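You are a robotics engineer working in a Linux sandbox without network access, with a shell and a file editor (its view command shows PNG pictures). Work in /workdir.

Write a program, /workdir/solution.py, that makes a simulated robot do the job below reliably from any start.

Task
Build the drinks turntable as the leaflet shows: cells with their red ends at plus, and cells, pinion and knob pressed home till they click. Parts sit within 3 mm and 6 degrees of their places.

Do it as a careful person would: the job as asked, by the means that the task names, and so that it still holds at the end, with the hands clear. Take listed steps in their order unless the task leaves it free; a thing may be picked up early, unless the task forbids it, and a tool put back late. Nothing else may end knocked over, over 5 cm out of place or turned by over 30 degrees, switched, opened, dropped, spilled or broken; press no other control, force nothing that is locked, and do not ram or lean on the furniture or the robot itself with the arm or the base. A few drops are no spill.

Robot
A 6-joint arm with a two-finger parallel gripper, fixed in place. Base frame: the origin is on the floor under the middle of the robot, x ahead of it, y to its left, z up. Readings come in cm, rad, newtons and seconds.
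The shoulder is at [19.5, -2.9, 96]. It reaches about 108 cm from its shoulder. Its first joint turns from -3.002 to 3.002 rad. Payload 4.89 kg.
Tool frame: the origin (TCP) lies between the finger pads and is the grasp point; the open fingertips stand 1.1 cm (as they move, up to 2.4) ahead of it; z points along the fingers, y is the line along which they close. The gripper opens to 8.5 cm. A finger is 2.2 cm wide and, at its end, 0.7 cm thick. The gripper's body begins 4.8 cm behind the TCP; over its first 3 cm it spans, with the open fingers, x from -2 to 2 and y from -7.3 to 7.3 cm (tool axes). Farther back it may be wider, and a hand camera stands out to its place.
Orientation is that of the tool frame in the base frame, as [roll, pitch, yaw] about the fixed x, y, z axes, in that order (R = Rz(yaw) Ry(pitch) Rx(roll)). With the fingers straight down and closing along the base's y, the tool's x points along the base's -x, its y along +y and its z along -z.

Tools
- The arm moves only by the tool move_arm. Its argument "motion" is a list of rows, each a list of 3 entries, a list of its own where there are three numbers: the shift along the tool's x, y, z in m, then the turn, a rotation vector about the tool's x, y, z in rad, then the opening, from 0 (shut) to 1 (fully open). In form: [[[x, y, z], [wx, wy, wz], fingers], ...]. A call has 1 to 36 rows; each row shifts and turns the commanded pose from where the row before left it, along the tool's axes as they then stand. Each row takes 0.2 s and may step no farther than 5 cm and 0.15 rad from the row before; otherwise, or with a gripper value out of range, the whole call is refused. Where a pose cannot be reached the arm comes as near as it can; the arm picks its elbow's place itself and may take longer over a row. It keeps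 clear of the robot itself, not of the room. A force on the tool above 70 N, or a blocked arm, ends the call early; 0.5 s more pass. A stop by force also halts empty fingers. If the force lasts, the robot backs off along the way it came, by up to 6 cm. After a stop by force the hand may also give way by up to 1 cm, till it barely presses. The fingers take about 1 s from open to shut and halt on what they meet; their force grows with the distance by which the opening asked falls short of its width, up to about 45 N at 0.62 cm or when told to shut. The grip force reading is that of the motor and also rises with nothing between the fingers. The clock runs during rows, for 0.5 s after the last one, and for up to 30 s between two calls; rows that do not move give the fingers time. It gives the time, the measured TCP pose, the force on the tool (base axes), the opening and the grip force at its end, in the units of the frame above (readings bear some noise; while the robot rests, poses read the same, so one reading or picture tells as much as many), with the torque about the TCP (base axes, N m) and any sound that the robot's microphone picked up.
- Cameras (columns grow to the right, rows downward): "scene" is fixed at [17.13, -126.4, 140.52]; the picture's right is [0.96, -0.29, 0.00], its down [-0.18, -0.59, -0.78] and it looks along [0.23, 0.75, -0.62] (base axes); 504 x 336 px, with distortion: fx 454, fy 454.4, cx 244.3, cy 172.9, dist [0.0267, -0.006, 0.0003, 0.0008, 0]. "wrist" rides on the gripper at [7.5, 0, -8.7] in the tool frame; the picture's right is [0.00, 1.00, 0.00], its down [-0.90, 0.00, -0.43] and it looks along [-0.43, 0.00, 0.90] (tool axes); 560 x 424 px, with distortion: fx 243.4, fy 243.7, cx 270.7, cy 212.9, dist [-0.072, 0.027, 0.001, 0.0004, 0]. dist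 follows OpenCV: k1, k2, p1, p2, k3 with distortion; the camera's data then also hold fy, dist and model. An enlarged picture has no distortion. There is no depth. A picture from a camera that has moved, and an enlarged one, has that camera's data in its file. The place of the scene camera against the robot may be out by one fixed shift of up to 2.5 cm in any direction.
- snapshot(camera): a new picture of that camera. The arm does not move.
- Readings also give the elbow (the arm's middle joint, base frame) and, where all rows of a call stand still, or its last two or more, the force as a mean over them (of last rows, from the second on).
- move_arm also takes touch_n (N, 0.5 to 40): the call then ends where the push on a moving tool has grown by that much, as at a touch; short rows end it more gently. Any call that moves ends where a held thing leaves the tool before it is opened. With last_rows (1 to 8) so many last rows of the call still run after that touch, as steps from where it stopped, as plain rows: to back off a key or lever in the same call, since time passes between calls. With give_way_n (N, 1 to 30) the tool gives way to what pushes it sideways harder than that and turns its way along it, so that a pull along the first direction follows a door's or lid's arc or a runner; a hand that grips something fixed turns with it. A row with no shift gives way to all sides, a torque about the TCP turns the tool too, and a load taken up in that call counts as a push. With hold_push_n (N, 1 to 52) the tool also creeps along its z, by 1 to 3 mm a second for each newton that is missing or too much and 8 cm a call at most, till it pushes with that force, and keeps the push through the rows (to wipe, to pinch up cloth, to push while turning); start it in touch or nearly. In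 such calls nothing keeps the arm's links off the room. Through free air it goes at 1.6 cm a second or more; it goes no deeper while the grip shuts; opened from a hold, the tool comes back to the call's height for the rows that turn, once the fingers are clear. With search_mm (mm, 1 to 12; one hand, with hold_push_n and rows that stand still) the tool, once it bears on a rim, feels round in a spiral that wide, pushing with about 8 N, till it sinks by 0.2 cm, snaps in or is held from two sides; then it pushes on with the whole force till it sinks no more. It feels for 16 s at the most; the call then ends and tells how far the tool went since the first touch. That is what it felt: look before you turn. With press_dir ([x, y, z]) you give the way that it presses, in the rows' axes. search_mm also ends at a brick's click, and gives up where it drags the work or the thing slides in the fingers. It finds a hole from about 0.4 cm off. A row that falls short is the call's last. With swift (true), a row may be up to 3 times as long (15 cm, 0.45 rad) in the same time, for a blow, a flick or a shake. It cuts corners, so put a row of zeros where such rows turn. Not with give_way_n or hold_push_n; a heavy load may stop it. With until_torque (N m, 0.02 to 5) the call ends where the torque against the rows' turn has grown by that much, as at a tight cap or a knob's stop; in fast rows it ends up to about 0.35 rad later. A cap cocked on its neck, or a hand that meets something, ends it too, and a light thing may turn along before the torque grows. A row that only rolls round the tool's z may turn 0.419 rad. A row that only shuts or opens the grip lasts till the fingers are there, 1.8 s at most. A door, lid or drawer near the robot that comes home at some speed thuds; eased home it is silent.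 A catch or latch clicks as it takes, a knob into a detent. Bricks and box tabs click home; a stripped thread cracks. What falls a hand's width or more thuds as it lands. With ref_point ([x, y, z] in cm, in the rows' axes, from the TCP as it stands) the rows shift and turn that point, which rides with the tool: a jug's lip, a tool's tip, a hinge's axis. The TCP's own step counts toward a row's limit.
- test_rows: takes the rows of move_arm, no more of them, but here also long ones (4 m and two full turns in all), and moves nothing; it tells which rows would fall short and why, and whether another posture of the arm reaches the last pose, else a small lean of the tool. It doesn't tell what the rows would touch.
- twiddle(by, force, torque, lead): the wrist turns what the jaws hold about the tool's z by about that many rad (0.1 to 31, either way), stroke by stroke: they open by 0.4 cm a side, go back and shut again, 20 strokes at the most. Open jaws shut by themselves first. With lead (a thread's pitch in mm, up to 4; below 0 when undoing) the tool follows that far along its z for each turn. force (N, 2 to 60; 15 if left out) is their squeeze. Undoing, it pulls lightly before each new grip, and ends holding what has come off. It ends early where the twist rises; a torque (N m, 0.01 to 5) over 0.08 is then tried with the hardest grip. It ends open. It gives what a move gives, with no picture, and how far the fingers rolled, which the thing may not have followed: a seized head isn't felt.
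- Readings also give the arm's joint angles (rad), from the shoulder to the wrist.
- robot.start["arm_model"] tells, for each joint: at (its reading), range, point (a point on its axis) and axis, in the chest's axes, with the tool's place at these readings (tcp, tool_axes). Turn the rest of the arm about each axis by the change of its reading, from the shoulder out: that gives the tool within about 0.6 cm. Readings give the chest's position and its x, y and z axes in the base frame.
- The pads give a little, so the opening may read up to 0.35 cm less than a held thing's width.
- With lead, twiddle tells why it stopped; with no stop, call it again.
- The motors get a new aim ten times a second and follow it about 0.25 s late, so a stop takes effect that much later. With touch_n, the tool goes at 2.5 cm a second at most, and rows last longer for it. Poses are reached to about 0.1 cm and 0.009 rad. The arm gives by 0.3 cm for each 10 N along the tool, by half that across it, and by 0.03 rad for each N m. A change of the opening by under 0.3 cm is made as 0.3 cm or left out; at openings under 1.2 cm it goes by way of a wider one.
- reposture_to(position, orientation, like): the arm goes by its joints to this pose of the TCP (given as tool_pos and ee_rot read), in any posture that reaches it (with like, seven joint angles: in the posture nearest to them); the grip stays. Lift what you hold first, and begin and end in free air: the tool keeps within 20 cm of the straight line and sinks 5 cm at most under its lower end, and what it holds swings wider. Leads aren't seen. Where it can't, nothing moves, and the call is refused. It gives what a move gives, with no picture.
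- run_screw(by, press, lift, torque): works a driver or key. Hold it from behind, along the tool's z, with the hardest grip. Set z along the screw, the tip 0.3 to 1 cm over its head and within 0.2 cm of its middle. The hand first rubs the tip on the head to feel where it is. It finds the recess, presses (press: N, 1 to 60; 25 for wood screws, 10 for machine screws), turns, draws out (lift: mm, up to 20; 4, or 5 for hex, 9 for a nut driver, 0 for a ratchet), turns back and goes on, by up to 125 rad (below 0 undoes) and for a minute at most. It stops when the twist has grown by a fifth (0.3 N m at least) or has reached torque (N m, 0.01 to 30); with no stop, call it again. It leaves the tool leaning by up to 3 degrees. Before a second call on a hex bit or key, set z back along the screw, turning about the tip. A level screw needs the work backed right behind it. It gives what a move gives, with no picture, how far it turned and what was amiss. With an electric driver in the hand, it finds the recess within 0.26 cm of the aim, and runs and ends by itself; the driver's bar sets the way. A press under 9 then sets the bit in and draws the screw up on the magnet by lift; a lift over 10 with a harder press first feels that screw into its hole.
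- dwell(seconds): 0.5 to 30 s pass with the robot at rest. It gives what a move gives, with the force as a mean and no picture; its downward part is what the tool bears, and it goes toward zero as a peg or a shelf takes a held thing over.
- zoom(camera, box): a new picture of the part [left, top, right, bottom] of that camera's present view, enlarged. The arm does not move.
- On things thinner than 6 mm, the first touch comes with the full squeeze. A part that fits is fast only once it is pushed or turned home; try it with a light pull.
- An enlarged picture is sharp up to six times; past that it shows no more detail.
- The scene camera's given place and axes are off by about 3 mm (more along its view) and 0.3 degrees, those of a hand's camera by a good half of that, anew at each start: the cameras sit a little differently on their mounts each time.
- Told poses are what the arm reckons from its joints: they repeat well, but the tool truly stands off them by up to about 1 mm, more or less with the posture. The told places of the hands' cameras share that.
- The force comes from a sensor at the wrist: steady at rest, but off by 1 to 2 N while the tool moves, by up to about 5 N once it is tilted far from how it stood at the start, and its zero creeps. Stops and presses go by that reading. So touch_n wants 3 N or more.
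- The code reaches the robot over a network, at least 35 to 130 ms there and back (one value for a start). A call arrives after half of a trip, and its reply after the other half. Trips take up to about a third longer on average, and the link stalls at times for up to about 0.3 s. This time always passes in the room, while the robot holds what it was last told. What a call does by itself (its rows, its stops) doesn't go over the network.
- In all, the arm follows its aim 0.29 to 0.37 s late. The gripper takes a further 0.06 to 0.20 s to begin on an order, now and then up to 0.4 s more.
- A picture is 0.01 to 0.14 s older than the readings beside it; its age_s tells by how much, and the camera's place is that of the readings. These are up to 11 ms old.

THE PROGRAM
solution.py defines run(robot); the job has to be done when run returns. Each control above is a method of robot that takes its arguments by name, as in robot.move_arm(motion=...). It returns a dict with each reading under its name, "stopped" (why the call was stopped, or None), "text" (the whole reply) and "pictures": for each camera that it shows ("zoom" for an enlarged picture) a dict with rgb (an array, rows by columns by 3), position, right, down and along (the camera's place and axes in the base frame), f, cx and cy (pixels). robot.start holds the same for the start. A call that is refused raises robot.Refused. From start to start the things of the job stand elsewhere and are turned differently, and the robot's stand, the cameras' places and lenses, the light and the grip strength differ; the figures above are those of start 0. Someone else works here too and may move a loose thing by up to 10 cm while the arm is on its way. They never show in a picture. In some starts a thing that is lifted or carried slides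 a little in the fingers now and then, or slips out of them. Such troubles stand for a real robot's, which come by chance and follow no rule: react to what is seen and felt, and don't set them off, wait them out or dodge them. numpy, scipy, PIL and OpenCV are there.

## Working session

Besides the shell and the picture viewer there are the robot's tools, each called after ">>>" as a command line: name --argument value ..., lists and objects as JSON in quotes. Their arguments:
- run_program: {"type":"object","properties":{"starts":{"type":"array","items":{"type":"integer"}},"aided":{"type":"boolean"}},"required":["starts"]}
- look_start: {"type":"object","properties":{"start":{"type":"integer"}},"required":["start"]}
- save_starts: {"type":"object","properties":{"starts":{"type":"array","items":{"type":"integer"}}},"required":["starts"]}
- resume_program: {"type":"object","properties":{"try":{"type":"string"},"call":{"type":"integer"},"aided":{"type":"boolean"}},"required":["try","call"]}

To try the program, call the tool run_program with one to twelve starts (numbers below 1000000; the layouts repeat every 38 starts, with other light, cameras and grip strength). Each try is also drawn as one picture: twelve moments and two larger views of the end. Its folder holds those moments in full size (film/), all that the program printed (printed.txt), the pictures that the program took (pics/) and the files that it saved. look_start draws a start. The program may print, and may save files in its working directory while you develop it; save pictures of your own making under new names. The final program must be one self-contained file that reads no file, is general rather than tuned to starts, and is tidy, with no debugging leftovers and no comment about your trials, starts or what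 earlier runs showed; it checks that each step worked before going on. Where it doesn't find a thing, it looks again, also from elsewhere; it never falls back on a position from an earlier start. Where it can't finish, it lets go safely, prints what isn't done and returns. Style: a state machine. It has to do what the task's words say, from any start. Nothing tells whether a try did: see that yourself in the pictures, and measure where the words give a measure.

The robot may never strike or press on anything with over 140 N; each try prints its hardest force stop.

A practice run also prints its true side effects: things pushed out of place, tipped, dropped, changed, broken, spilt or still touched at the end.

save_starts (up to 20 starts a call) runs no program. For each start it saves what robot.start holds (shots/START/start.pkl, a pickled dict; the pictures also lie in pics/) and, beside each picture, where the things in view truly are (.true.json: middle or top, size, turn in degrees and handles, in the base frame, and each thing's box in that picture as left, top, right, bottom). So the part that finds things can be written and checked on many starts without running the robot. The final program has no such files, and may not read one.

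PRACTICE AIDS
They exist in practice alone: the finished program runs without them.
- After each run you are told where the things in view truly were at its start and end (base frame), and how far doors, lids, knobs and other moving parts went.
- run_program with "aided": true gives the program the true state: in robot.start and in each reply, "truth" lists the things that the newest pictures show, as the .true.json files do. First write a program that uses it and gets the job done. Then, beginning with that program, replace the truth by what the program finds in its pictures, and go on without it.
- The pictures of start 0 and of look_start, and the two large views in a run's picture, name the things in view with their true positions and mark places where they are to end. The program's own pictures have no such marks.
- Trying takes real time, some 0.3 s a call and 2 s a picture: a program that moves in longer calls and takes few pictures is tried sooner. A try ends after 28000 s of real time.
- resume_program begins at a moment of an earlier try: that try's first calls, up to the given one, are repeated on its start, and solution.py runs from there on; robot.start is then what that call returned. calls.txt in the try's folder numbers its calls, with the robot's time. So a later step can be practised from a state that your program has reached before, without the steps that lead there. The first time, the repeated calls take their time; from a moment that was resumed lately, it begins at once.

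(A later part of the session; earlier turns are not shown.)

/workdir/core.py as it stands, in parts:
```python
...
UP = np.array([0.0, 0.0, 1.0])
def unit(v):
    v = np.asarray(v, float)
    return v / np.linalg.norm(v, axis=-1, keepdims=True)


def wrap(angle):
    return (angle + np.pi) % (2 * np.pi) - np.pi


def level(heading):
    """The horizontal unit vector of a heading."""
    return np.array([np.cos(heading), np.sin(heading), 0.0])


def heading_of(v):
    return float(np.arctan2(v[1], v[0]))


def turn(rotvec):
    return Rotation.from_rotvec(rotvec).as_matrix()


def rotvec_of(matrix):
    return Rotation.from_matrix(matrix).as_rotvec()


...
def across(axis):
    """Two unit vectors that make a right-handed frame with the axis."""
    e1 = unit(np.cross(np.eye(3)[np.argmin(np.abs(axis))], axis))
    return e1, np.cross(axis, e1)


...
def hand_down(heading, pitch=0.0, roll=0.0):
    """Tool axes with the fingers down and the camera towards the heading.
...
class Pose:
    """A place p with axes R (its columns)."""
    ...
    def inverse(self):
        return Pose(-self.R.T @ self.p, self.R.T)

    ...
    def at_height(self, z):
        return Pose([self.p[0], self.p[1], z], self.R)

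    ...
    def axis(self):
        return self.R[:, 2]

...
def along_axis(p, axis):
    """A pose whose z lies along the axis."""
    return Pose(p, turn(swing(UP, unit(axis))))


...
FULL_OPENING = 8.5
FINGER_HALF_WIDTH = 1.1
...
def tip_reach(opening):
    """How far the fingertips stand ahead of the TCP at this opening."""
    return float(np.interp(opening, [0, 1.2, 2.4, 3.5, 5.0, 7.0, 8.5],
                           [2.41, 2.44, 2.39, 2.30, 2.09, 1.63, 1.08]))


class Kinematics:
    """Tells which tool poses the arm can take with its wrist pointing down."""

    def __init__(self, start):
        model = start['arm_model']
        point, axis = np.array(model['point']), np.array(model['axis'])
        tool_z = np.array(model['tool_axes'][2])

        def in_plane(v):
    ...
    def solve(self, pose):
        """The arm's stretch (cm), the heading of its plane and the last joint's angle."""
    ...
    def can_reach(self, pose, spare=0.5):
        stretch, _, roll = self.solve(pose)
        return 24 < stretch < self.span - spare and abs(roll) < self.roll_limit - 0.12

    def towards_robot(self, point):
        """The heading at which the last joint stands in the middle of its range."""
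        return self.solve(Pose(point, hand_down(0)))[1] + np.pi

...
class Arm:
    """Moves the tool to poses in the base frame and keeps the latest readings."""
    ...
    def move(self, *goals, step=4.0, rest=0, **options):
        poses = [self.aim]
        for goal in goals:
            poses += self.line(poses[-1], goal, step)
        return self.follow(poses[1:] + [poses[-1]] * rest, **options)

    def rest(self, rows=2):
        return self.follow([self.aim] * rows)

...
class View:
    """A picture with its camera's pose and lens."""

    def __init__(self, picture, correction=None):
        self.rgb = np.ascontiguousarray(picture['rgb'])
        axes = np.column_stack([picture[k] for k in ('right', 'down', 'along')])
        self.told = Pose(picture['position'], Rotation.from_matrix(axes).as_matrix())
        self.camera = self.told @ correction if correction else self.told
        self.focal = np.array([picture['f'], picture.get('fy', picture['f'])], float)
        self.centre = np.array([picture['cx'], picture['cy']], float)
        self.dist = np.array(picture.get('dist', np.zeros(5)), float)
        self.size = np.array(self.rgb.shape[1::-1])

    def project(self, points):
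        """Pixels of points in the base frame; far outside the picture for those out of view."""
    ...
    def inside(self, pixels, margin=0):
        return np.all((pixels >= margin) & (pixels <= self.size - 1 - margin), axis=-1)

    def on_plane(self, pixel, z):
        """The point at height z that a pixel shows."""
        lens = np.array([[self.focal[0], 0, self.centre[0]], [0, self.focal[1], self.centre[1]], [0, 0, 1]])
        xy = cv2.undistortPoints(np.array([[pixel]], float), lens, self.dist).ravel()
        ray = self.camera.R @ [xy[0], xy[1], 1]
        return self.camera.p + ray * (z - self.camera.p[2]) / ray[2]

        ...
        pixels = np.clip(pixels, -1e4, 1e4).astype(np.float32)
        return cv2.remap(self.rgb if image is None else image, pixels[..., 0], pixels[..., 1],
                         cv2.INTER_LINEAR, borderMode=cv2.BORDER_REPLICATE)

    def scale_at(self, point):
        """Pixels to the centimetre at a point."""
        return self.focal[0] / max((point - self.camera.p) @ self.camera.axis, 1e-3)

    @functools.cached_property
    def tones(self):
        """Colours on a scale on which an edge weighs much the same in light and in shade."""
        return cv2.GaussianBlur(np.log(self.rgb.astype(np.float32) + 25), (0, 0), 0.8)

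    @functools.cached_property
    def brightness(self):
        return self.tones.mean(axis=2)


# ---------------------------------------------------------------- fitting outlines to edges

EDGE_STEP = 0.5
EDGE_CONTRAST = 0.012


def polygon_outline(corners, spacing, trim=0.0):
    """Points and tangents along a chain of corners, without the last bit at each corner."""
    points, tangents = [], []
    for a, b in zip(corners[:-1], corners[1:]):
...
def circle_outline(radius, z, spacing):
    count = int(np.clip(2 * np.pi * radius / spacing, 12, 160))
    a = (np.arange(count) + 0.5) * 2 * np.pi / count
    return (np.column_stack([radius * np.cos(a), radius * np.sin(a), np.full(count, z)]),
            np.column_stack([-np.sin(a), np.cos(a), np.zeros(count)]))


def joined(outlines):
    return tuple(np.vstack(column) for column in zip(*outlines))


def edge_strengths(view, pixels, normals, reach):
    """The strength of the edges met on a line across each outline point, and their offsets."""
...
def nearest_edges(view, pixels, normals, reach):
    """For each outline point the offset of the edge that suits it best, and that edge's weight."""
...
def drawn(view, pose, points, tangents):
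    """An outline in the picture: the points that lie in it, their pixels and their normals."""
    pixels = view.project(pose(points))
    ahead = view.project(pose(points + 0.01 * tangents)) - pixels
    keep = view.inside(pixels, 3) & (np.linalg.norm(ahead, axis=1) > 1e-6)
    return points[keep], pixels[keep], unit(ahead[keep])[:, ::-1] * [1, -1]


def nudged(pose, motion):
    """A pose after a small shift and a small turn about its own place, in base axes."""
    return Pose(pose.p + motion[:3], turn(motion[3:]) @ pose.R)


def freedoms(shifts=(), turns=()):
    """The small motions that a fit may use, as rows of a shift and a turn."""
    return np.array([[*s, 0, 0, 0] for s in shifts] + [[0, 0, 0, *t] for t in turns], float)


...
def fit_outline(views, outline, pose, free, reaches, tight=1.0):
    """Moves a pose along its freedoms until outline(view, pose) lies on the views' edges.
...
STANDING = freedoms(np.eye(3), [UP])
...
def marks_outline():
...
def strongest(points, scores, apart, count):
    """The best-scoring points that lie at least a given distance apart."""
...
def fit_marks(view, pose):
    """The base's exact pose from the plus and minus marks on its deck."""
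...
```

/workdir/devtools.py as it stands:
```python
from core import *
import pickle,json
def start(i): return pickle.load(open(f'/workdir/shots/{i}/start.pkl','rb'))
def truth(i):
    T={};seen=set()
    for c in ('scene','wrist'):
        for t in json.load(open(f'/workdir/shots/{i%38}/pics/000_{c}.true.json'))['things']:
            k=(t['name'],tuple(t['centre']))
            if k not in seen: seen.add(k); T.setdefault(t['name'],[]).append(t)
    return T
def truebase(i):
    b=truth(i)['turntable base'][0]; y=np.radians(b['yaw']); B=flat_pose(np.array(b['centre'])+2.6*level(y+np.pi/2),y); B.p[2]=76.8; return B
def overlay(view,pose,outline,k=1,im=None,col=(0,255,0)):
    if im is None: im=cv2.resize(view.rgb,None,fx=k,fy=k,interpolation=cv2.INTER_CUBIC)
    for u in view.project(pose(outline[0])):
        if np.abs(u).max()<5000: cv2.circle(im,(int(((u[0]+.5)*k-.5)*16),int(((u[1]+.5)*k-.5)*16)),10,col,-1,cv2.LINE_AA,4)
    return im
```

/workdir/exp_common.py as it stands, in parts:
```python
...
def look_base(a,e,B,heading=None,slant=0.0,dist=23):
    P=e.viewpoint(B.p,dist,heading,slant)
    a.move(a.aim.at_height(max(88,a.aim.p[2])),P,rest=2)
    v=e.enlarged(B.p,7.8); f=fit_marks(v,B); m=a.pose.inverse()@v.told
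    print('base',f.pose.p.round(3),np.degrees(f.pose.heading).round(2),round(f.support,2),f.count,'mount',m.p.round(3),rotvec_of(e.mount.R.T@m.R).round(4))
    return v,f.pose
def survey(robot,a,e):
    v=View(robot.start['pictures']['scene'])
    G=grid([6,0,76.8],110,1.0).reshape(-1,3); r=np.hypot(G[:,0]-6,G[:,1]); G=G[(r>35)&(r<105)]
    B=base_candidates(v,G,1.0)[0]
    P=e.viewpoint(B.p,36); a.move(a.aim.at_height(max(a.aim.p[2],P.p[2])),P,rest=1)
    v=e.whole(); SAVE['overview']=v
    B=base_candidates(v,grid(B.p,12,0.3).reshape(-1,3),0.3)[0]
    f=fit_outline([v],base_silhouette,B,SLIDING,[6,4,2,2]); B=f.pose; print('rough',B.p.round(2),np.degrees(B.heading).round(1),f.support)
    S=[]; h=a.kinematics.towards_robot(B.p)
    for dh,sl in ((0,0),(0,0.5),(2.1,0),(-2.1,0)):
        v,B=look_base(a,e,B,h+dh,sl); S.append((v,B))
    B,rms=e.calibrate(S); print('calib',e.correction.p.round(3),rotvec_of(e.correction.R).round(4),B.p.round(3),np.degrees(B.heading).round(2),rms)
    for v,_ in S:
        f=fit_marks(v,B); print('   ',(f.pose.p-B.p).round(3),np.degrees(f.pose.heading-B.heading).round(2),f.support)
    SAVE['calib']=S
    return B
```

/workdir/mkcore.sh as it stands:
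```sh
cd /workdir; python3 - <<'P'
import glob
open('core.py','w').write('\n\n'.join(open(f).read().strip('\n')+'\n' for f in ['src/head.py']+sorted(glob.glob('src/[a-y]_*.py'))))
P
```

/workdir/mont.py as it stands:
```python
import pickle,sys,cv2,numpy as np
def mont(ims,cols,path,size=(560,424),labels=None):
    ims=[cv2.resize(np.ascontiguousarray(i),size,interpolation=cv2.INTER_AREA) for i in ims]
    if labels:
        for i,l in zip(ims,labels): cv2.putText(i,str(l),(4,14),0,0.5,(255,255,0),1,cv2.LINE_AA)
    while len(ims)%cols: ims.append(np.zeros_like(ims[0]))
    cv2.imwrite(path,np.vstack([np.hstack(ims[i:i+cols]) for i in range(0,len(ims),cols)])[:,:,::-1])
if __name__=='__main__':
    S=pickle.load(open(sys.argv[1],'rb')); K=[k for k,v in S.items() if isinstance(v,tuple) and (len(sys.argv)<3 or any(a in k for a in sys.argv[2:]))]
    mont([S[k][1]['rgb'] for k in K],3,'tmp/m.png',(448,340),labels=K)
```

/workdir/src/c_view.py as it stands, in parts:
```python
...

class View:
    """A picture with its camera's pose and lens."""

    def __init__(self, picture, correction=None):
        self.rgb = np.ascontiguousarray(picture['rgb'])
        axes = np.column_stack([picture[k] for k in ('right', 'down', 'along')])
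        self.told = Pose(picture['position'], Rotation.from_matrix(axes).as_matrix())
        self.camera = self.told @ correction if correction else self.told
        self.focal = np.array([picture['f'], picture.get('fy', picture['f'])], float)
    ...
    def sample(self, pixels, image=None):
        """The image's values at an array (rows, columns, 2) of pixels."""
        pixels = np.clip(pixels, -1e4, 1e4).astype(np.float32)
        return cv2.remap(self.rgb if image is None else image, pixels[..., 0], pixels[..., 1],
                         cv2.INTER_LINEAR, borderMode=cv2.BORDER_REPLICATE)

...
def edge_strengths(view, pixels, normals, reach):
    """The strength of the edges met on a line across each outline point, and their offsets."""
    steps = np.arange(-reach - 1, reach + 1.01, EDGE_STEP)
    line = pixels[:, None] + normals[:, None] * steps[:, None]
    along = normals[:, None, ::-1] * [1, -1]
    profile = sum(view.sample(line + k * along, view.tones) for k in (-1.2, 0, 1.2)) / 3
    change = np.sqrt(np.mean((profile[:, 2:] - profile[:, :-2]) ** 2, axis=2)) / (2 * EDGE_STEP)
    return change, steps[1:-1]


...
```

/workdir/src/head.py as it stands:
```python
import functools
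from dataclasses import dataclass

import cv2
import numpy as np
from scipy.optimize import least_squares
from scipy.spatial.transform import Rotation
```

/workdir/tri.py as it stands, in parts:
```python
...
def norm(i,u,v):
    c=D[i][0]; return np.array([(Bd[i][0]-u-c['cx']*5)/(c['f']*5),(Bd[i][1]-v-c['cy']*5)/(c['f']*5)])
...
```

```bash
cd /workdir; python3 - <<'EOF'
import re
s=open('src/c_view.py').read()
s=s.replace("def __init__(self, picture, correction=None):","def __init__(self, picture):")
s=s.replace("        self.camera = self.told @ correction if correction else self.told\n","        self.camera = self.told\n        self.tool = None\n        self.opening = FULL_OPENING\n")
s=s.replace('''    @functools.cached_property
    def brightness(self):
        return self.tones.mean(axis=2)
''','''    @functools.cached_property
    def brightness(self):
        return self.tones.mean(axis=2)

    def behind_fingers(self, points):
        """Which of the points the hand hides from its own camera."""
        if self.tool is None:
            return np.zeros(np.shape(points)[:-1], bool)
        to_tool = self.tool.inverse()
        eye = to_tool(self.camera.p)
        rays = to_tool(points) - eye
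        rays[np.abs(rays) < 1e-9] = 1e-9
        hidden = np.zeros(rays.shape[:-1], bool)
        for low, high in hand_boxes(self.opening):
            a, b = (low - eye) / rays, (high - eye) / rays
            enter, leave = np.minimum(a, b).max(axis=-1), np.maximum(a, b).min(axis=-1)
            hidden |= (enter < leave) & (enter < 1) & (leave > 0)
        return hidden
''')
s=s.replace("    keep = view.inside(pixels, 3) & (np.linalg.norm(ahead, axis=1) > 1e-6)\n","    keep = view.inside(pixels, 3) & (np.linalg.norm(ahead, axis=1) > 1e-6)\n    keep &= ~view.behind_fingers(pose(points))\n")
s+='''

def edge_maps(view, blur):
    """For each of eight directions, how clearly an edge runs across it at each pixel."""
    tones = cv2.GaussianBlur(view.tones, (0, 0), blur)
    gx, gy = cv2.Sobel(tones, -1, 1, 0) / 8, cv2.Sobel(tones, -1, 0, 1) / 8
    strengths = np.array([np.sqrt(np.mean((gx * np.cos(a) + gy * np.sin(a)) ** 2, axis=2))
                          for a in np.arange(8, dtype=np.float32) * np.float32(np.pi / 8)])
    crosswise = np.roll(strengths, 4, axis=0)
    return (strengths - crosswise) / (strengths + crosswise + 0.06 / np.hypot(blur, 1))


def slide_outline(view, outline, poses, reach, blur=1.5):
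    """Slides each pose up to reach pixels over the picture; gives (score, pose), the best first."""
    reach = int(reach)
    maps = np.pad(edge_maps(view, blur), ((0, 0), (reach, reach), (reach, reach)))
    results = []
    for pose in poses:
        _, pixels, normals = drawn(view, pose, *outline(view, pose))
        directions = np.round(np.arctan2(normals[:, 1], normals[:, 0]) * 8 / np.pi).astype(int) % 8
        total = np.zeros((2 * reach + 1, 2 * reach + 1), np.float32)
        for (u, v), direction in zip(np.round(pixels).astype(int), directions):
            total += maps[direction, v:v + 2 * reach + 1, u:u + 2 * reach + 1]
        row, column = np.unravel_index(np.argmax(total), total.shape)
        pixel = view.project(pose.p) + [column - reach, row - reach]
        results.append((float(total.max()) / (len(pixels) + 10), Pose(view.on_plane(pixel, pose.p[2]), pose.R)))
    return sorted(results, key=lambda item: -item[0])
'''
open('src/c_view.py','w').write(s)
s=open('src/b_arm.py').read()
s=s.replace('''class Kinematics:''','''def hand_boxes(opening):
    """Boxes (low, high) in tool axes that hold the fingers, their links and the gripper's body."""
    tip, gap = tip_reach(opening), opening / 2
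    boxes = [([-3.8, -7.3, -16], [3.8, 7.3, -7.8]), ([-2, -7.3, -7.8], [2, 7.3, -4.8])]
    for x, inner, outer, front, back in ((FINGER_HALF_WIDTH + 0.03, -0.01, 0.8, 0.03, -3.9),
                                         (0.8, 0.7, 1.7, -0.9, -3.9), (2, 0.3, 3.2, -3.7, -7.4)):
        for side in (1, -1):
            y = sorted([side * (gap + inner), side * (gap + outer)])
            boxes.append(([-x, y[0], tip + back], [x, y[1], tip + front]))
    return [(np.array(low, float), np.array(high, float)) for low, high in boxes]


class Kinematics:''')
open('src/b_arm.py','w').write(s)
EOF
cat > src/f_eyes.py <<'EOF'
# ---------------------------------------------------------------- the hand's camera

FREE_SIGHT = 0.18


class Eyes:
    """Aims the hand's camera, takes pictures and learns how the camera really sits.

    The camera's told pose is the tool's pose, then the mount, then a drift in base axes.
    """

    def __init__(self, robot, arm):
        self.robot, self.arm = robot, arm
        self.lens = robot.start['pictures']['wrist']
        self.mount = arm.pose.inverse() @ View(self.lens).told
        self.drift = Pose(np.zeros(3))
        self.seat = self.mount
        self.pairs = []

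    def seated(self, view):
        """Gives a view its tool pose and its camera's true pose."""
        view.tool = Pose(view.told.p - self.drift.p, self.drift.R.T @ view.told.R) @ self.mount.inverse()
        view.camera = view.tool @ self.seat
        return view

    def taken(self, picture):
        view = View(picture)
        view.opening = self.arm.opening
        self.pairs.append((self.arm.pose, view.told))
        return self.seated(view)

    def viewpoint(self, target, distance, heading=None, slant=0.0, aside=FREE_SIGHT):
        """A tool pose within reach from which the camera sees the target clear of the fingers.

        The camera lies towards the heading and sees the target at aside + slant from above.
        """
        kinematics = self.arm.kinematics
        inward = kinematics.towards_robot(target)
        heading = inward if heading is None else inward + np.clip(wrap(heading - inward), -2.75, 2.75)
        axes = hand_down(heading, -slant)
        sight = axes @ [-np.sin(aside), 0, np.cos(aside)]
        offset = -distance * sight - axes @ self.seat.p
        for lean in np.arange(0, 0.9, 0.04):
            tip = turn(lean * level(inward + np.pi / 2))
            pose = Pose(target + tip @ offset, tip @ axes)
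            if kinematics.can_reach(pose, 1.0):
                break
        return pose

    def whole(self):
        return self.taken(self.robot.snapshot(camera='wrist')['pictures']['wrist'])

    def enlarged(self, target, radius):
        """An enlarged picture that holds a ball round the target."""
        frame = View(self.lens)
        frame.camera = self.arm.pose @ self.seat
        sideways = frame.camera.R.T[:2]
        corners = frame.project(target + radius * np.vstack([sideways, -sideways]))
        share = np.clip(np.max(np.ptp(corners, axis=0) / frame.size), 1 / 6, 0.98)
        half = share * frame.size / 2
        middle = np.clip((corners.min(axis=0) + corners.max(axis=0)) / 2, half, frame.size - half)
        box = [float(v) for v in (*(middle - half), *(middle + half))]
        return self.taken(self.robot.zoom(camera='wrist', box=box)['pictures']['zoom'])

    def learn_drift(self):
        """Splits the told camera poses seen so far into a mount and a drift."""
        def unpack(x):
            return self.mount @ Pose(x[:3], turn(x[3:6])), Pose(x[6:9], turn(x[9:]))

        def misses(x):
            mount, drift = unpack(x)
            rows = [x[6:9] / 0.3, x[9:] / 0.01]
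            for tool, told in self.pairs:
                camera = tool @ mount
                rows += [(camera.p + drift.p - told.p) / 0.015,
                         rotvec_of(drift.R @ camera.R @ told.R.T) / 0.0005]
            return np.concatenate(rows)

        self.mount, self.drift = unpack(least_squares(misses, np.zeros(12), loss='soft_l1').x)

    def calibrate(self, sightings):
        """Finds the camera's true seat from several (view, base pose) of the base at rest.

        Returns the base's pose and how many pixels the marks miss their edges by.
        """
        data = []
        for view, pose in sightings:
            points, pixels, normals = drawn(view, pose, *marks_outline())
            offsets, weights = nearest_edges(view, pixels, normals, 2.0)
            good = weights > 0
            data.append((view, points[good], (pixels + normals * offsets[:, None])[good], normals[good]))
        self.learn_drift()

        def adopt(x):
            self.seat = self.mount @ Pose(x[:3], turn(x[3:6]))
            return nudged(sightings[0][1], x[6:] @ STANDING)

        def misses(x):
            base = adopt(x)
            rows = [x[:3] / 0.2, x[3:6] / 0.004]
            for view, points, pixels, normals in data:
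                rows.append(np.sum((self.seated(view).project(base(points)) - pixels) * normals, axis=1) / 3)
            return np.concatenate(rows)

        solved = least_squares(misses, np.zeros(10), x_scale=[1] * 3 + [0.02] * 3 + [1] * 3 + [0.05])
        return adopt(solved.x), 3 * float(np.sqrt(np.mean(solved.fun[6:] ** 2)))
EOF
cat > src/e_shapes.py <<'EOF'
# ---------------------------------------------------------------- the loose parts' shapes


class Shape:
    """A solid turned about its z axis.

    profile: (radius, z) from bottom to top. lines: the circles that show as lines on it.
    teeth: their count, root radius, tip radius and height, for a gear.
    """

    def __init__(self, profile, lines, teeth=None, spacing=0.1):
        self.profile = np.array(profile, float)
        self.lines = lines
        self.teeth = teeth
        self.spacing = spacing
        self.radius = teeth[2] if teeth else self.profile[:, 0].max()
        self.bottom, self.top = self.profile[0, 1], self.profile[-1, 1]
        self.middle = np.array([0, 0, (self.bottom + self.top) / 2])
        self.size = float(np.hypot(self.radius, (self.top - self.bottom) / 2))

    def hides(self, points, eye):
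        """Which of the points the solid hides from the eye; all in its own frame."""
        steps = np.geomspace(0.05, 2 * self.size, 28)[:, None, None]
        way = points + steps * unit(eye - points)
        heights = self.profile[:, 1] + 1e-4 * np.arange(len(self.profile))
        radius = np.interp(way[..., 2], heights, self.profile[:, 0], left=0, right=0)
        within = (way[..., 2] > self.bottom + 0.01) & (way[..., 2] < self.top - 0.01)
        return np.any(within & (np.hypot(way[..., 0], way[..., 1]) < radius - 0.012), axis=0)

    def silhouette(self, eye):
        """The lines along which the solid's surface turns away from the eye."""
        a, b = self.profile[:-1], self.profile[1:]
        normals = unit((b - a)[:, ::-1] * [1, -1])
        far, heading = np.hypot(*eye[:2]), heading_of(eye)
        pieces = []
        for (r0, z0), (r1, z1), (out, up) in zip(a, b, normals):
            toothed = self.teeth and z1 <= self.teeth[3]
            cosine = (out * r0 - up * (eye[2] - z0)) / max(out * far, 1e-6)
            if abs(cosine) < 1 and np.hypot(r1 - r0, z1 - z0) > 0.3 and not toothed:
                for side in (1, -1):
                    radial = level(heading + side * np.arccos(cosine))
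                    pieces.append(polygon_outline([r0 * radial + z0 * UP, r1 * radial + z1 * UP], self.spacing))
        for (r, z), before, after in zip(b[:-1], normals[:-1], normals[1:]):
            if (r, z) not in self.lines and not (self.teeth and z <= self.teeth[3]):
                points, tangents = circle_outline(r, z, self.spacing)
                reach = np.column_stack([points[:, :2] @ eye[:2] / r - r, np.full(len(points), eye[2] - z)])
                edge = (reach @ before) * (reach @ after) < 0
                pieces.append((points[edge], tangents[edge]))
        return pieces

    @functools.cached_property
    def teeth_outline(self):
        count, root, tip, height = self.teeth
        gap = root * turn(2 * np.pi / count * UP)[:, 0] + turn(2 * np.pi / count * UP) @ [0, -0.075, height]
        tooth = [polygon_outline([[root, -0.075, height], [tip, -0.04, height], [tip, 0.04, height],
                                  [root, 0.075, height], gap], 1.0),
                 polygon_outline([[tip, -0.04, 0], [tip, 0.04, 0]], 1.0)]
        points, tangents = joined(tooth)
        turns = [turn(k * 2 * np.pi / count * UP) for k in range(count)]
        return joined((points @ t.T, tangents @ t.T) for t in turns)

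    def outline(self, view, pose, teeth=True):
        """The visible lines of the solid, as points and tangents in its own frame."""
        eye = pose.inverse()(view.camera.p)
        pieces = self.silhouette(eye) + [circle_outline(r, z, self.spacing) for r, z in self.lines]
        if self.teeth and teeth:
            points, tangents = self.teeth_outline
            facing = np.sum(unit(points[:, :2]) * unit(eye - points)[:, :2], axis=1)
            near_face = (points[:, 2] > 0) == (eye[2] > 0)
            shown = near_face | (facing > 0.25)
            pieces.append((points[shown], tangents[shown]))
        points, tangents = joined(pieces)
        shown = ~self.hides(points, eye)
        return points[shown], tangents[shown]

    def plain_outline(self, view, pose):
        return self.outline(view, pose, teeth=False)


def gear_shape(count, hub, height, bore):
    root, tip, face, bevel = 0.05 * count - 0.1, 0.05 * count + 0.08, 0.8, 0.14
    top = [(hub, height - bevel), (hub - bevel, height)]
    return Shape([(0, 0), (root, 0), (root, face), (hub, face), *top, (0, height)],
                 [*top, (bore, height), (hub, face), (bore, 0)], (count, root, tip, face))


PINION_SHAPE = gear_shape(22, 0.70, 2.0, 0.28)
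BLUE_SHAPE = gear_shape(28, 0.75, 2.0, 0.33)
LARGE_SHAPE = gear_shape(42, 1.00, 2.5, 0.435)
KNOB_SHAPE = Shape([(0, 0), (1.1, 0), (1.17, 0.03), (1.2, 0.12), (1.2, 1.8), (1.185, 1.875), (1.14, 1.94),
                    (1.075, 1.985), (1.0, 2.0), (0, 2.0)], [])
CELL_SHAPE = Shape([(0, -2.52), (0.68, -2.52), (0.725, -2.47), (0.725, 2.33), (0.68, 2.38), (0.25, 2.38),
                    (0.25, 2.52), (0, 2.52)], [(0.725, 0.95), (0.25, 2.52)])
ROLLER_SHAPE = Shape([(0, -1.3), (0.3, -1.3), (0.3, -0.68), (0.95, -0.68), (1.05, -0.57), (1.05, 0.57),
                      (0.95, 0.68), (0.3, 0.68), (0.3, 1.3), (0, 1.3)], [])
PLATTER_SHAPE = Shape([(0, 0), (9.0, 0), (9.0, 3.2), (0, 3.2)], [(9.0, 3.2), (8.7, 3.2)], spacing=0.4)
KNOB_SHAFT_SHAPE = Shape([(0, 0), (0.3, 0), (0.3, 0.95), (0.2, 1.07), (0, 1.07)], [(0.2, 1.07)], spacing=0.05)


def fit_shape(views, shape, pose, free, slack):
    """Fits a shape that lies within about slack cm of the pose."""
    reach = slack * views[0].scale_at(pose.p)
    coarse = [r for r in (reach, reach * 0.6, reach * 0.35) if r > 3] + [3]
    pose = fit_outline(views, shape.plain_outline, pose, free, coarse).pose
    if shape.teeth:
        pose = best_tooth_phase(views[0], shape, pose)
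        free = np.vstack([free, freedoms(turns=[pose.axis])])
    return fit_outline(views, shape.outline, pose, free, [3, 3, 2, 2])


def best_tooth_phase(view, shape, pose):
    def score(turned):
        _, pixels, normals = drawn(view, turned, *shape.outline(view, turned))
        if len(pixels) == 0:
            return 0
        strength = edge_strengths(view, pixels, normals, 1.5)[0].max(axis=1)
        return np.mean(strength / (strength + 3 * EDGE_CONTRAST))

    pitch = 2 * np.pi / shape.teeth[0]
    return max((Pose(pose.p, pose.R @ turn(k * pitch * UP)) for k in np.arange(-0.5, 0.5, 1 / 12)), key=score)
EOF
sh mkcore.sh
python3 - <<'EOF'
s=open('exp_common.py').read()
s=s.replace("print('calib',e.correction.p.round(3),rotvec_of(e.correction.R).round(4),","print('calib',e.mount.p.round(3),e.drift.p.round(3),rotvec_of(e.drift.R).round(4),e.seat.p.round(3),")
s=s.replace("m=a.pose.inverse()@v.told\n","pass\n").replace(",'mount',m.p.round(3),rotvec_of(e.mount.R.T@m.R).round(4))",")")
s=s.replace("        f=fit_marks(v,B); print('   '","        f=fit_marks(e.seated(v),B); print('   '")
s+='''
def dump(o,name='save.pkl'):
    def cv(x):
        if isinstance(x,View):
            d={k:cv(v) for k,v in x.__dict__.items() if k not in('tones','brightness')}; return ('View',d)
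        if isinstance(x,Pose): return ('Pose',x.p,x.R)
        if isinstance(x,dict): return {k:cv(v) for k,v in x.items()}
        if isinstance(x,(list,tuple)): return [cv(v) for v in x]
        return x
    pickle.dump(cv(o),open(name,'wb'))
'''
open('exp_common.py','w').write(s)
open('devtools.py','a').write('''
def load(path):
    def cv(x):
        if isinstance(x,tuple) and x[0]=='View':
            v=View.__new__(View); v.__dict__.update(cv(x[1])); return v
        if isinstance(x,tuple) and x[0]=='Pose': return Pose(x[1],x[2])
        if isinstance(x,dict): return {k:cv(v) for k,v in x.items()}
        if isinstance(x,list): return [cv(v) for v in x]
        return x
    return cv(pickle.load(open(path,'rb')))
from mont import mont
''')
EOF
cat core.py exp_common.py > solution.py; cat >> solution.py <<'EOF'
def run(robot):
    a=Arm(robot); e=Eyes(robot,a)
    B=survey(robot,a,e); out={'B':B}
    T={'large':([32.5,-43.5,75.2],2.6),'blue':([28,-56.3,75],2),'pinion':([34.7,-55.2,75],2),'knob':([30.2,-63.3,75],2),'roller':([47.8,-42.9,75.5],2),'cell':([50.3,-35.5,75.2],3.2),'platter':([47.1,-83.2,76],10),'kpin':(B([0,-12,0.5]),1)}
    for n,(p,r) in T.items():
        p=np.array(p); V=[]; d=27 if n=='platter' else 18
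        for h,sl in ((np.pi,-0.1),(np.pi,0.7),(np.pi/2,0.6),(np.pi*1.4,0.4)):
            P=e.viewpoint(p,d,h,sl,0.3); a.move(a.aim.at_height(92),P.at_height(92),P,rest=2); V.append(e.enlarged(p,r))
        out[n]=V
    dump(out)
EOF
```

```text
(no output)
```

>>> run_program --starts '[0]' --aided true

```text
start 0: the program ran to its end; ended at 215 s after 80 calls; force stops 0; side effects: none; picture: runs/012_start0/film.png
truly, at the start (base frame, cm): turntable base middle [50.9, -58.7, 76.4], turned -87.0 degrees; large gear middle [32.5, -43.5, 75.2], turned -51.0 degrees; blue gear middle [28.0, -56.3, 75.0], turned -25.0 degrees; orange roller middle [42.3, -42.7, 75.5], turned 178.0 degrees; orange roller middle [47.8, -42.9, 75.5], turned -2.0 degrees; orange roller middle [53.5, -43.2, 75.5], turned 178.0 degrees; orange roller middle [59.1, -43.4, 75.5], turned 178.0 degrees; turntable platter middle [47.1, -83.2, 75.6], turned 177.0 degrees; brass pinion middle [34.7, -55.2, 75.0], turned -37.0 degrees; speed knob middle [30.2, -63.3, 75.0], turned 110.0 degrees; battery cell middle [41.1, -37.8, 75.2], turned 175.0 degrees; battery cell middle [50.3, -35.5, 75.2], turned 4.0 degrees
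truly, at the end (base frame, cm): turntable base middle [50.9, -58.7, 76.4], turned -87.0 degrees; large gear middle [32.5, -43.5, 75.2], turned -51.0 degrees; blue gear middle [28.0, -56.3, 75.0], turned -25.0 degrees; orange roller middle [42.3, -42.7, 75.5], turned 178.0 degrees; orange roller middle [47.8, -42.9, 75.5], turned -2.0 degrees; orange roller middle [53.5, -43.2, 75.5], turned 178.0 degrees; orange roller middle [59.1, -43.4, 75.5], turned 178.0 degrees; turntable platter middle [47.1, -83.2, 75.6], turned 177.0 degrees; brass pinion middle [34.7, -55.2, 75.0], turned -37.0 degrees; speed knob middle [30.2, -63.3, 75.0], turned 110.0 degrees; battery cell middle [41.1, -37.8, 75.2], turned 175.0 degrees; battery cell middle [50.3, -35.5, 75.2], turned 4.0 degrees; parts board middle [50.8, -39.0, 74.3], turned -92.0 degrees; leaflet middle [77.2, -62.1, 87.3], turned -91.0 degrees; carton inner wall middle [41.5, -22.9, 74.1], turned to 0.0 degrees (shut 90.0, open 0.0); carton wall top middle [41.5, -20.7, 74.1], turned to 0.0 degrees (shut 90.0, open 0.0)
truly, parts that move: carton inner wall turns from 90 (shut) to 0 (open) degrees: 0 at the start, 0 to 0 on the way, 0 at the end; carton wall top turns from 90 (shut) to 0 (open) degrees: 0 at the start, 0 to 0 on the way, 0 at the end; carton right front ear turns from 90 (shut) to 0 (open) degrees: 0 at the start, 0 to 0 on the way, 0 at the end; carton left front ear turns from 90 (shut) to 0 (open) degrees: 0 at the start, 0 to 0 on the way, 0 at the end; carton front wall turns from 90 (shut) to 0 (open) degrees: -0 at the start, -0 to -0 on the way, -0 at the end
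rough [ 53.42 -58.75  76.8 ] -86.6 0.9
base [ 53.543 -58.718  76.741] -86.52 0.93 116
base [ 53.535 -58.766  76.831] -86.68 0.99 116
base [ 53.657 -58.297  76.749] -86.56 0.98 116
base [ 53.225 -58.427  76.731] -86.56 0.98 105
calib [ 7.513 -0.01  -8.686] [-0.077  0.008 -0.001] [ 0.0002  0.0002 -0.0016] [ 7.722e+00 -5.000e-03 -8.751e+00] [ 53.556 -58.502  76.789] -86.5 0.43110147225153883
    [-0.002  0.02   0.011] 0.03 0.9137931034482759
    [ 0.003 -0.004 -0.018] -0.01 0.9741379310344828
    [0.    0.015 0.011] -0.0 0.9310344827586207
    [ 0.002 -0.006  0.004] 0.05 0.9809523809523809
```

```bash
cd /workdir; cat > tmp/t3.py <<'EOF'
import sys; sys.path.insert(0,'.')
from devtools import *
D=load('runs/012_start0/save.pkl'); B=D['B']
S={'large':(LARGE_SHAPE,Pose([32.6,-43.5,74])),'blue':(BLUE_SHAPE,Pose([28,-56.3,74])),'pinion':(PINION_SHAPE,Pose([34.7,-55.2,74])),'knob':(KNOB_SHAPE,Pose([30.2,-63.3,74])),
'roller':(ROLLER_SHAPE,along_axis([47.8,-42.9,75.55],level(np.radians(88)))),'cell':(CELL_SHAPE,along_axis([50.3,-35.5,75.22],level(np.radians(4)))),'kpin':(KNOB_SHAFT_SHAPE,Pose(B([0,-12,0]))),'platter':(PLATTER_SHAPE,Pose([47.1,-83.2,74]))}
ims=[]
for n,(sh,p) in S.items():
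    V=D[n]; sc,p=slide_outline(V[0],sh.plain_outline,[p],30)[0]
    f=fit_shape(V,sh,p,freedoms(np.eye(3),across(p.axis)),0.12)
    print(n,round(sc,2),f.pose.p.round(3),f.pose.axis.round(3),round(f.support,2),f.count, B.inverse()(f.pose.p).round(3) if n=='kpin' else '')
    for v in V:
        g=fit_shape([v],sh,f.pose,freedoms(np.eye(3),across(p.axis)),0.05); print('    ',(g.pose.p-f.pose.p).round(3),(g.pose.axis-f.pose.axis).round(3),round(g.support,2))
    for v in V[:2]: ims.append(overlay(v,f.pose,sh.outline(v,f.pose)))
mont(ims,4,'tmp/m.png',(448,340))
EOF
python3 tmp/t3.py
```

```text
large 0.36 [ 32.497 -43.461  73.961] [0.001 0.001 1.   ] 0.55 1420 
     [-0.01  -0.005  0.027] [-0.004 -0.002 -0.   ] 0.71
     [0.015 0.016 0.003] [-0.008 -0.002 -0.   ] 0.81
     [ 0.015 -0.002  0.001] [-0.001  0.004 -0.   ] 0.75
     [-0.032  0.001 -0.006] [-0.002 -0.007 -0.   ] 0.76
blue 0.44 [ 28.023 -56.329  73.93 ] [0.002 0.002 1.   ] 0.58 996 
     [-0.006  0.     0.022] [-0.002 -0.001  0.   ] 0.97
     [ 0.054  0.038 -0.022] [-0.009 -0.003 -0.   ] 0.83
     [ 0.011 -0.059 -0.046] [-0.002  0.004 -0.   ] 0.83
     [-0.047  0.014  0.004] [-0.003 -0.009 -0.   ] 0.77
pinion 0.58 [ 34.69  -55.208  73.954] [-0.001 -0.001  1.   ] 0.66 856 
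     [ 0.013  0.009 -0.05 ] [-0.001 -0.006 -0.   ] 0.84
     [ 0.071 -0.    -0.053] [ 0.008  0.003 -0.   ] 0.78
     [ 0.047 -0.081 -0.058] [ 0.     0.005 -0.   ] 0.8
     [ 0.002  0.042 -0.071] [ 0.003  0.007 -0.   ] 0.85
knob 0.49 [ 30.185 -63.319  73.916] [-0.017  0.014  1.   ] 0.54 426 
     [-0.002  0.002 -0.063] [ 0.037 -0.013  0.   ] 0.87
     [-0.075 -0.     0.048] [-0.022  0.002 -0.001] 0.63
     [-0.026  0.104  0.115] [ 0.04  0.01 -0.  ] 0.64
     [-0.018  0.053 -0.044] [ 0.018 -0.012  0.   ] 0.67
roller 0.36 [ 47.771 -42.912  75.489] [ 0.04   0.999 -0.001] 0.45 454 
     [-0.004 -0.001  0.027] [ 0.004 -0.001 -0.032] 0.63
     [-0.088  0.     0.055] [-0.006  0.     0.004] 0.61
     [ 0.045 -0.14  -0.099] [-0.002 -0.    -0.016] 0.94
     [ 0.03   0.107 -0.154] [-0.015 -0.     0.036] 0.89
cell 0.48 [ 50.259 -35.447  75.166] [ 0.998  0.066 -0.   ] 0.66 663 
     [ 0.022 -0.001 -0.05 ] [-0.001  0.002  0.043] 0.85
     [-0.055  0.013  0.025] [-0.    -0.002 -0.02 ] 0.85
     [-0.005  0.063  0.052] [-0.     0.004  0.003] 0.77
     [-0.003 -0.101  0.108] [-0.006  0.047 -0.062] 0.78
kpin 0.27 [ 41.591 -59.182  76.83 ] [-0.015 -0.043  0.999] 0.54 377 [ -0.052 -11.984   0.041]
     [ 0.026  0.011 -0.095] [ 0.006 -0.02  -0.001] 0.61
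     [-0.003 -0.012  0.028] [-0.014  0.042  0.001] 0.83
     [ 0.009 -0.067 -0.022] [0.012 0.044 0.001] 0.76
     [-0.008 -0.022  0.011] [0.004 0.012 0.001] 0.81
platter 0.51 [ 47.133 -83.146  73.936] [ 0.002 -0.003  1.   ] 0.71 1261 
     [-0.001 -0.013 -0.069] [-0.009  0.018 -0.   ] 0.84
     [ 0.037 -0.006 -0.022] [0.001 0.002 0.   ] 0.61
     [ 0.014 -0.044 -0.029] [-0.003  0.002  0.   ] 0.68
     [ 0.028  0.01  -0.061] [-0.013 -0.001 -0.   ] 0.69
```

View /workdir/tmp/m.png

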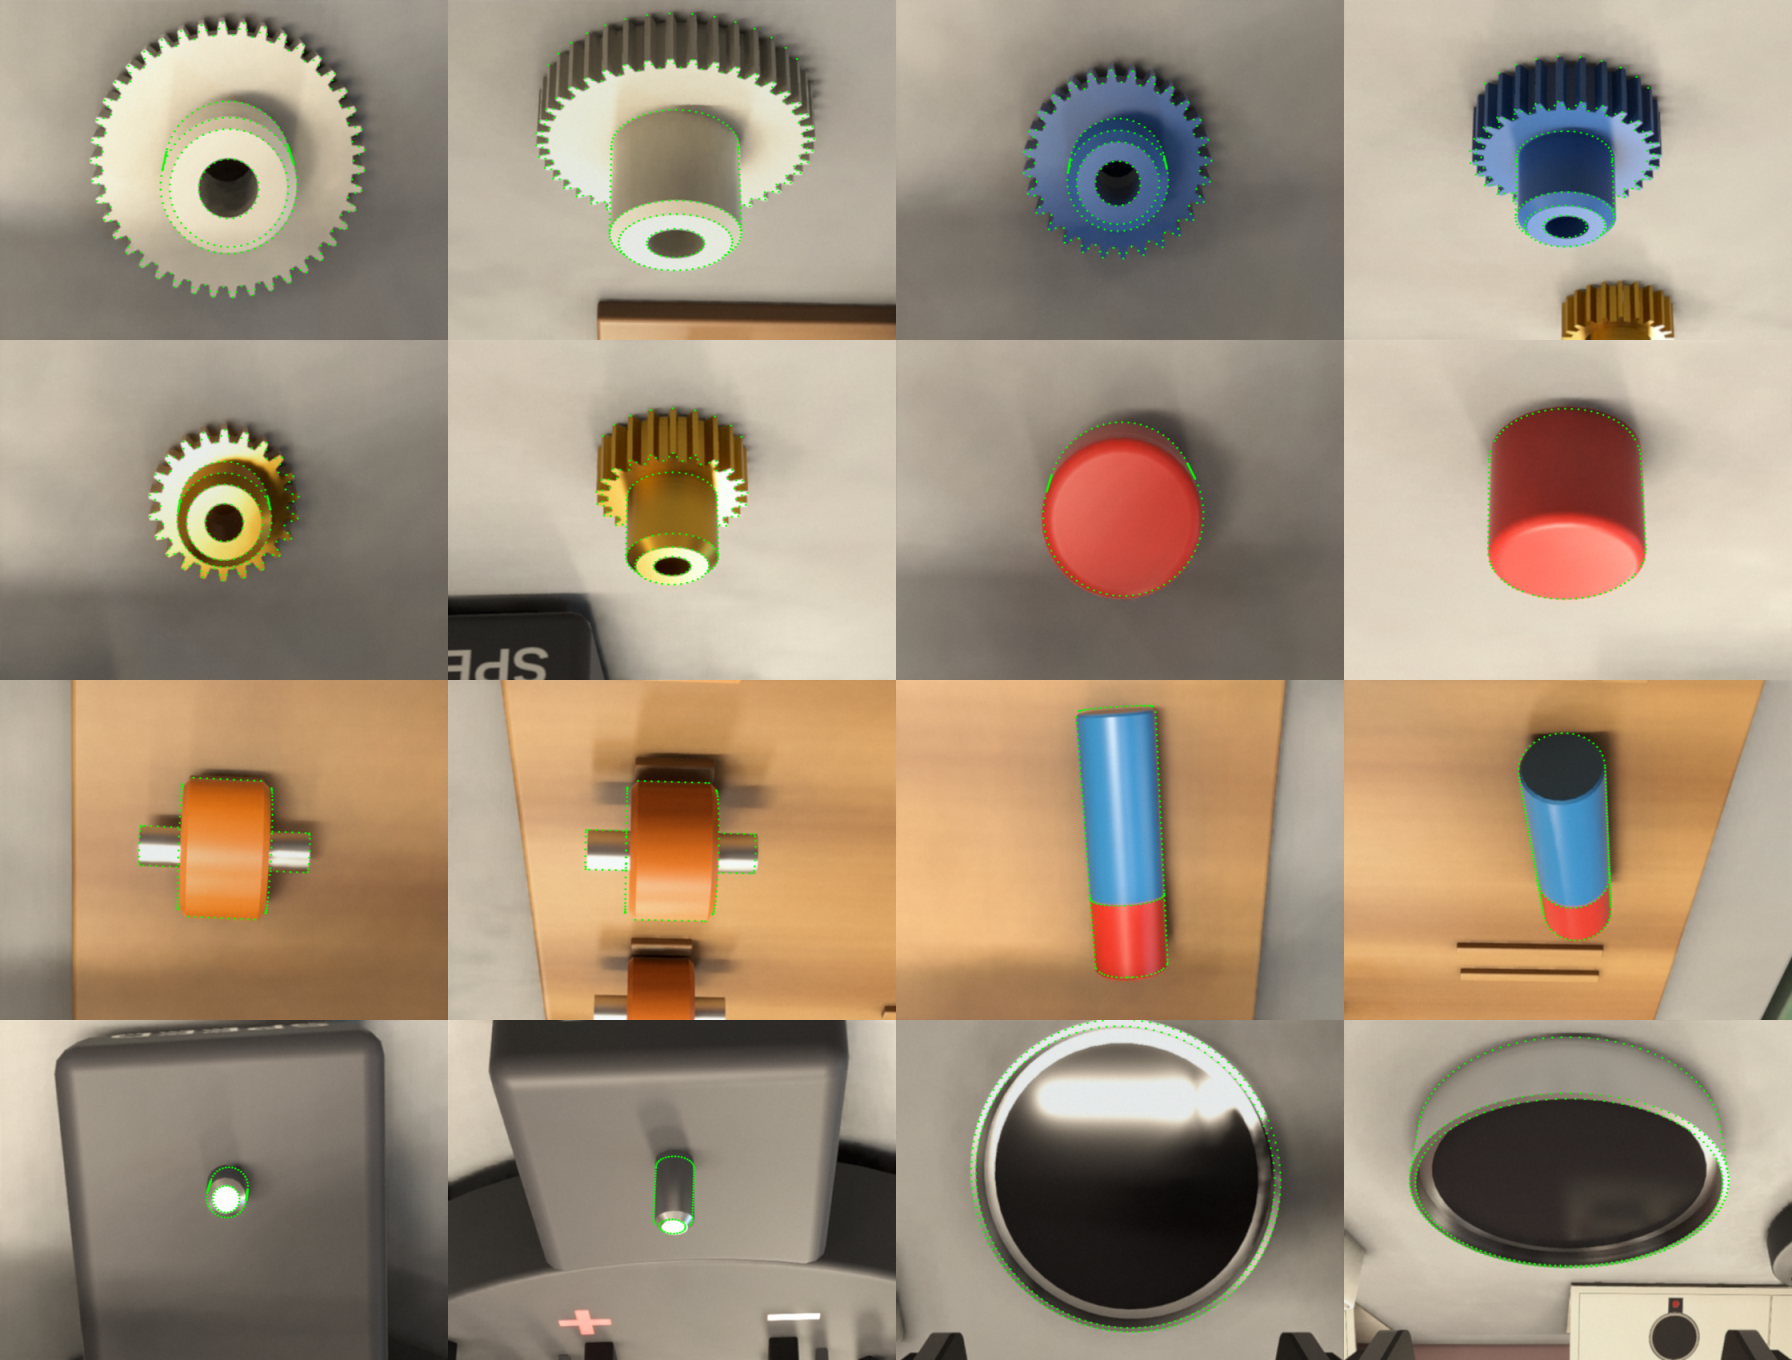

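```bash
cd /workdir; python3 - <<'EOF'
s=open('src/c_view.py').read()
s=s.replace('''    @functools.cached_property
    def tones(self):
        """Colours on a scale on which an edge weighs much the same in light and in shade."""
        return cv2.GaussianBlur(np.log(self.rgb.astype(np.float32) + 25), (0, 0), 0.8)
''','''    @functools.cached_property
    def smooth(self):
        return cv2.GaussianBlur(self.rgb.astype(np.float32), (0, 0), 0.8)

    @functools.cached_property
    def tones(self):
        """Colours on a scale on which an edge weighs much the same in light and in shade."""
        return np.log(self.smooth + DARK_LEVEL)
''')
s=s.replace("class View:","DARK_LEVEL = 25\n\n\nclass View:").replace("pictures\n\n\nDARK","pictures\n\nDARK")
s=s.replace('''view.sample(line + k * along, view.tones) for k in (-1.2, 0, 1.2)) / 3
''','''view.sample(line + k * along, view.smooth) for k in (-1.2, 0, 1.2)) / 3
    profile /= profile.mean(axis=1, keepdims=True) + DARK_LEVEL
''')
open('src/c_view.py','w').write(s)
s=open('exp_common.py').read().replace("('tones','brightness')","('tones','brightness','smooth')"); open('exp_common.py','w').write(s)
EOF
sh mkcore.sh; cat > tmp/t4.py <<'EOF'
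import sys; sys.path.insert(0,'.')
from devtools import *
D=load('runs/012_start0/save.pkl'); B=D['B']
S={'large':(LARGE_SHAPE,Pose([32.5,-43.46,74])),'blue':(BLUE_SHAPE,Pose([28.02,-56.33,73.96])),'pinion':(PINION_SHAPE,Pose([34.7,-55.2,73.96])),'knob':(KNOB_SHAPE,Pose([30.2,-63.3,74])),
'roller':(ROLLER_SHAPE,along_axis([47.77,-42.91,75.5],level(np.radians(87.7)))),'cell':(CELL_SHAPE,along_axis([50.26,-35.45,75.17],level(np.radians(3.8)))),'kpin':(KNOB_SHAFT_SHAPE,Pose(B([0,-12,0]))),'platter':(PLATTER_SHAPE,Pose([47.13,-83.15,74]))}
for n,(sh,p) in S.items():
    V=D[n]; f=fit_shape(V,sh,p,freedoms(np.eye(3),[UP] if n in('roller','cell') else []),0.06); P=f.pose
    keys=sorted(set([tuple(q) for q in sh.profile if q[0]>0]+list(sh.lines)+([(sh.teeth[2],.8),(sh.teeth[2],0)] if sh.teeth else []))); K=np.array(keys)
    x=np.zeros(2*len(K)+2*len(V)+3)
    for it in range(4):
        A=[];b=[];W=[];cnt=np.zeros(len(K))
        for j,v in enumerate(V):
            pts,pix,nr=drawn(v,P,*sh.outline(v,P)); r=np.hypot(pts[:,0],pts[:,1]); rad=np.c_[pts[:,:2]/r[:,None],0*r]
            k=np.argmin(np.hypot((r[:,None]-K[:,0])*3,pts[:,2:]-K[:,1]),1); J=np.zeros((len(r),len(x)))
            d=lambda dp:np.sum((v.project(P(pts+1e-3*dp))-pix)*nr,1)/1e-3
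            J[np.arange(len(r)),2*k]=d(rad); J[np.arange(len(r)),2*k+1]=d(UP); J[:,2*len(K)+2*j:2*len(K)+2*j+2]=nr*v.scale_at(P.p)
            for i in range(3): J[:,-3+i]=d(np.eye(3)[i])
            pred=J@x; o,w=nearest_edges(v,pix+nr*pred[:,None],nr,3 if it<2 else 2); A.append(J); b.append(o+pred); W.append(w/(1+(o/(1.5 if it<2 else .7))**2)**2); np.add.at(cnt,k,w>0)
        A=np.vstack(A);b=np.concatenate(b);W=np.concatenate(W); reg=np.r_[np.full(2*len(K),300.),np.full(2*len(V),5000.),1,1,1]
        x=np.linalg.solve(A.T@(A*W[:,None])+np.diag(reg),A.T@(W*b))
    print(n,P.p.round(3),round(f.support,2),'dp',x[-3:].round(3),'view',np.abs(x[2*len(K):-3]).max().round(3))
    print('    ',' '.join(f'({q[0]:.2f},{q[1]:.2f})->({q[0]+x[2*i]:.3f},{q[1]+x[2*i+1]:.3f})' for i,q in enumerate(K) if cnt[i]>12))
# platter mat
V=D['platter']; P=Pose([47.13,-83.15,73.96]); best=[]
for r in np.arange(7.5,8.9,0.02):
  for z in np.arange(1.0,3.0,0.04):
    s=0
    for v in V:
        pts,pix,nr=drawn(v,P,*circle_outline(r,z,0.5)); st=edge_strengths(v,pix,nr,0.5)[0].mean(1); s+=np.mean(st/(st+.05))
    best.append((s,r,z))
best=np.array(best); 
for p,s in strongest(best[:,1:],best[:,0],0.2,4): print(p.round(2),round(s,2))
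EOF
python3 tmp/t4.py
```

```text
large [ 32.499 -43.46   73.964] 0.55 dp [-0.008 -0.001 -0.01 ] view 0.025
     (0.43,2.50)->(0.430,2.507) (0.86,2.50)->(0.851,2.507) (1.00,0.80)->(0.999,0.803) (1.00,2.36)->(1.002,2.354) (2.00,0.80)->(1.998,0.807) (2.18,0.00)->(2.156,-0.024) (2.18,0.80)->(2.189,0.805)
blue [ 28.027 -56.327  73.931] 0.59 dp [-0.014  0.011  0.009] view 0.031
     (0.33,2.00)->(0.328,2.004) (0.61,2.00)->(0.601,2.003) (0.75,0.80)->(0.747,0.801) (0.75,1.86)->(0.750,1.848) (1.30,0.80)->(1.296,0.805) (1.48,0.00)->(1.477,-0.001) (1.48,0.80)->(1.486,0.801)
pinion [ 34.69  -55.21   73.955] 0.7 dp [ 0.007 -0.001 -0.003] view 0.025
     (0.28,2.00)->(0.279,2.005) (0.56,2.00)->(0.554,2.004) (0.70,0.80)->(0.699,0.802) (0.70,1.86)->(0.700,1.848) (1.00,0.80)->(0.997,0.808) (1.18,0.00)->(1.172,-0.012) (1.18,0.80)->(1.188,0.804)
knob [ 30.181 -63.314  73.959] 0.43 dp [-0.009  0.001 -0.03 ] view 0.02
     (1.07,1.99)->(1.088,1.987) (1.14,1.94)->(1.135,1.957) (1.17,0.03)->(1.214,0.045) (1.19,1.88)->(1.188,1.876) (1.20,0.12)->(1.196,0.056) (1.20,1.80)->(1.195,1.829)
roller [ 47.773 -42.908  75.485] 0.47 dp [0.008 0.003 0.002] view 0.024
     (0.30,-1.30)->(0.303,-1.303) (0.30,-0.68)->(0.302,-0.685) (0.30,0.68)->(0.303,0.679) (0.30,1.30)->(0.302,1.307) (0.95,-0.68)->(0.956,-0.648) (0.95,0.68)->(0.942,0.657) (1.05,-0.57)->(1.052,-0.553) (1.05,0.57)->(1.051,0.544)
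cell [ 50.253 -35.451  75.165] 0.66 dp [0.011 0.005 0.009] view 0.013
     (0.68,-2.52)->(0.659,-2.506) (0.68,2.38)->(0.721,2.385) (0.72,-2.47)->(0.729,-2.434) (0.72,0.95)->(0.728,0.929) (0.72,2.33)->(0.727,2.350)
kpin [ 41.574 -59.232  76.836] 0.49 dp [ 0.012  0.015 -0.019] view 0.023
     (0.20,1.07)->(0.203,1.083) (0.30,0.00)->(0.301,-0.040) (0.30,0.95)->(0.301,0.977)
platter [ 47.129 -83.144  73.939] 0.75 dp [-0.017 -0.007  0.033] view 0.024
     (8.70,3.20)->(8.663,3.208) (9.00,0.00)->(8.986,-0.004) (9.00,3.20)->(8.999,3.197)
[7.94 2.04] 2.95
[8.   1.84] 2.56
[7.9  2.24] 2.5
[7.9  2.44] 2.13
```

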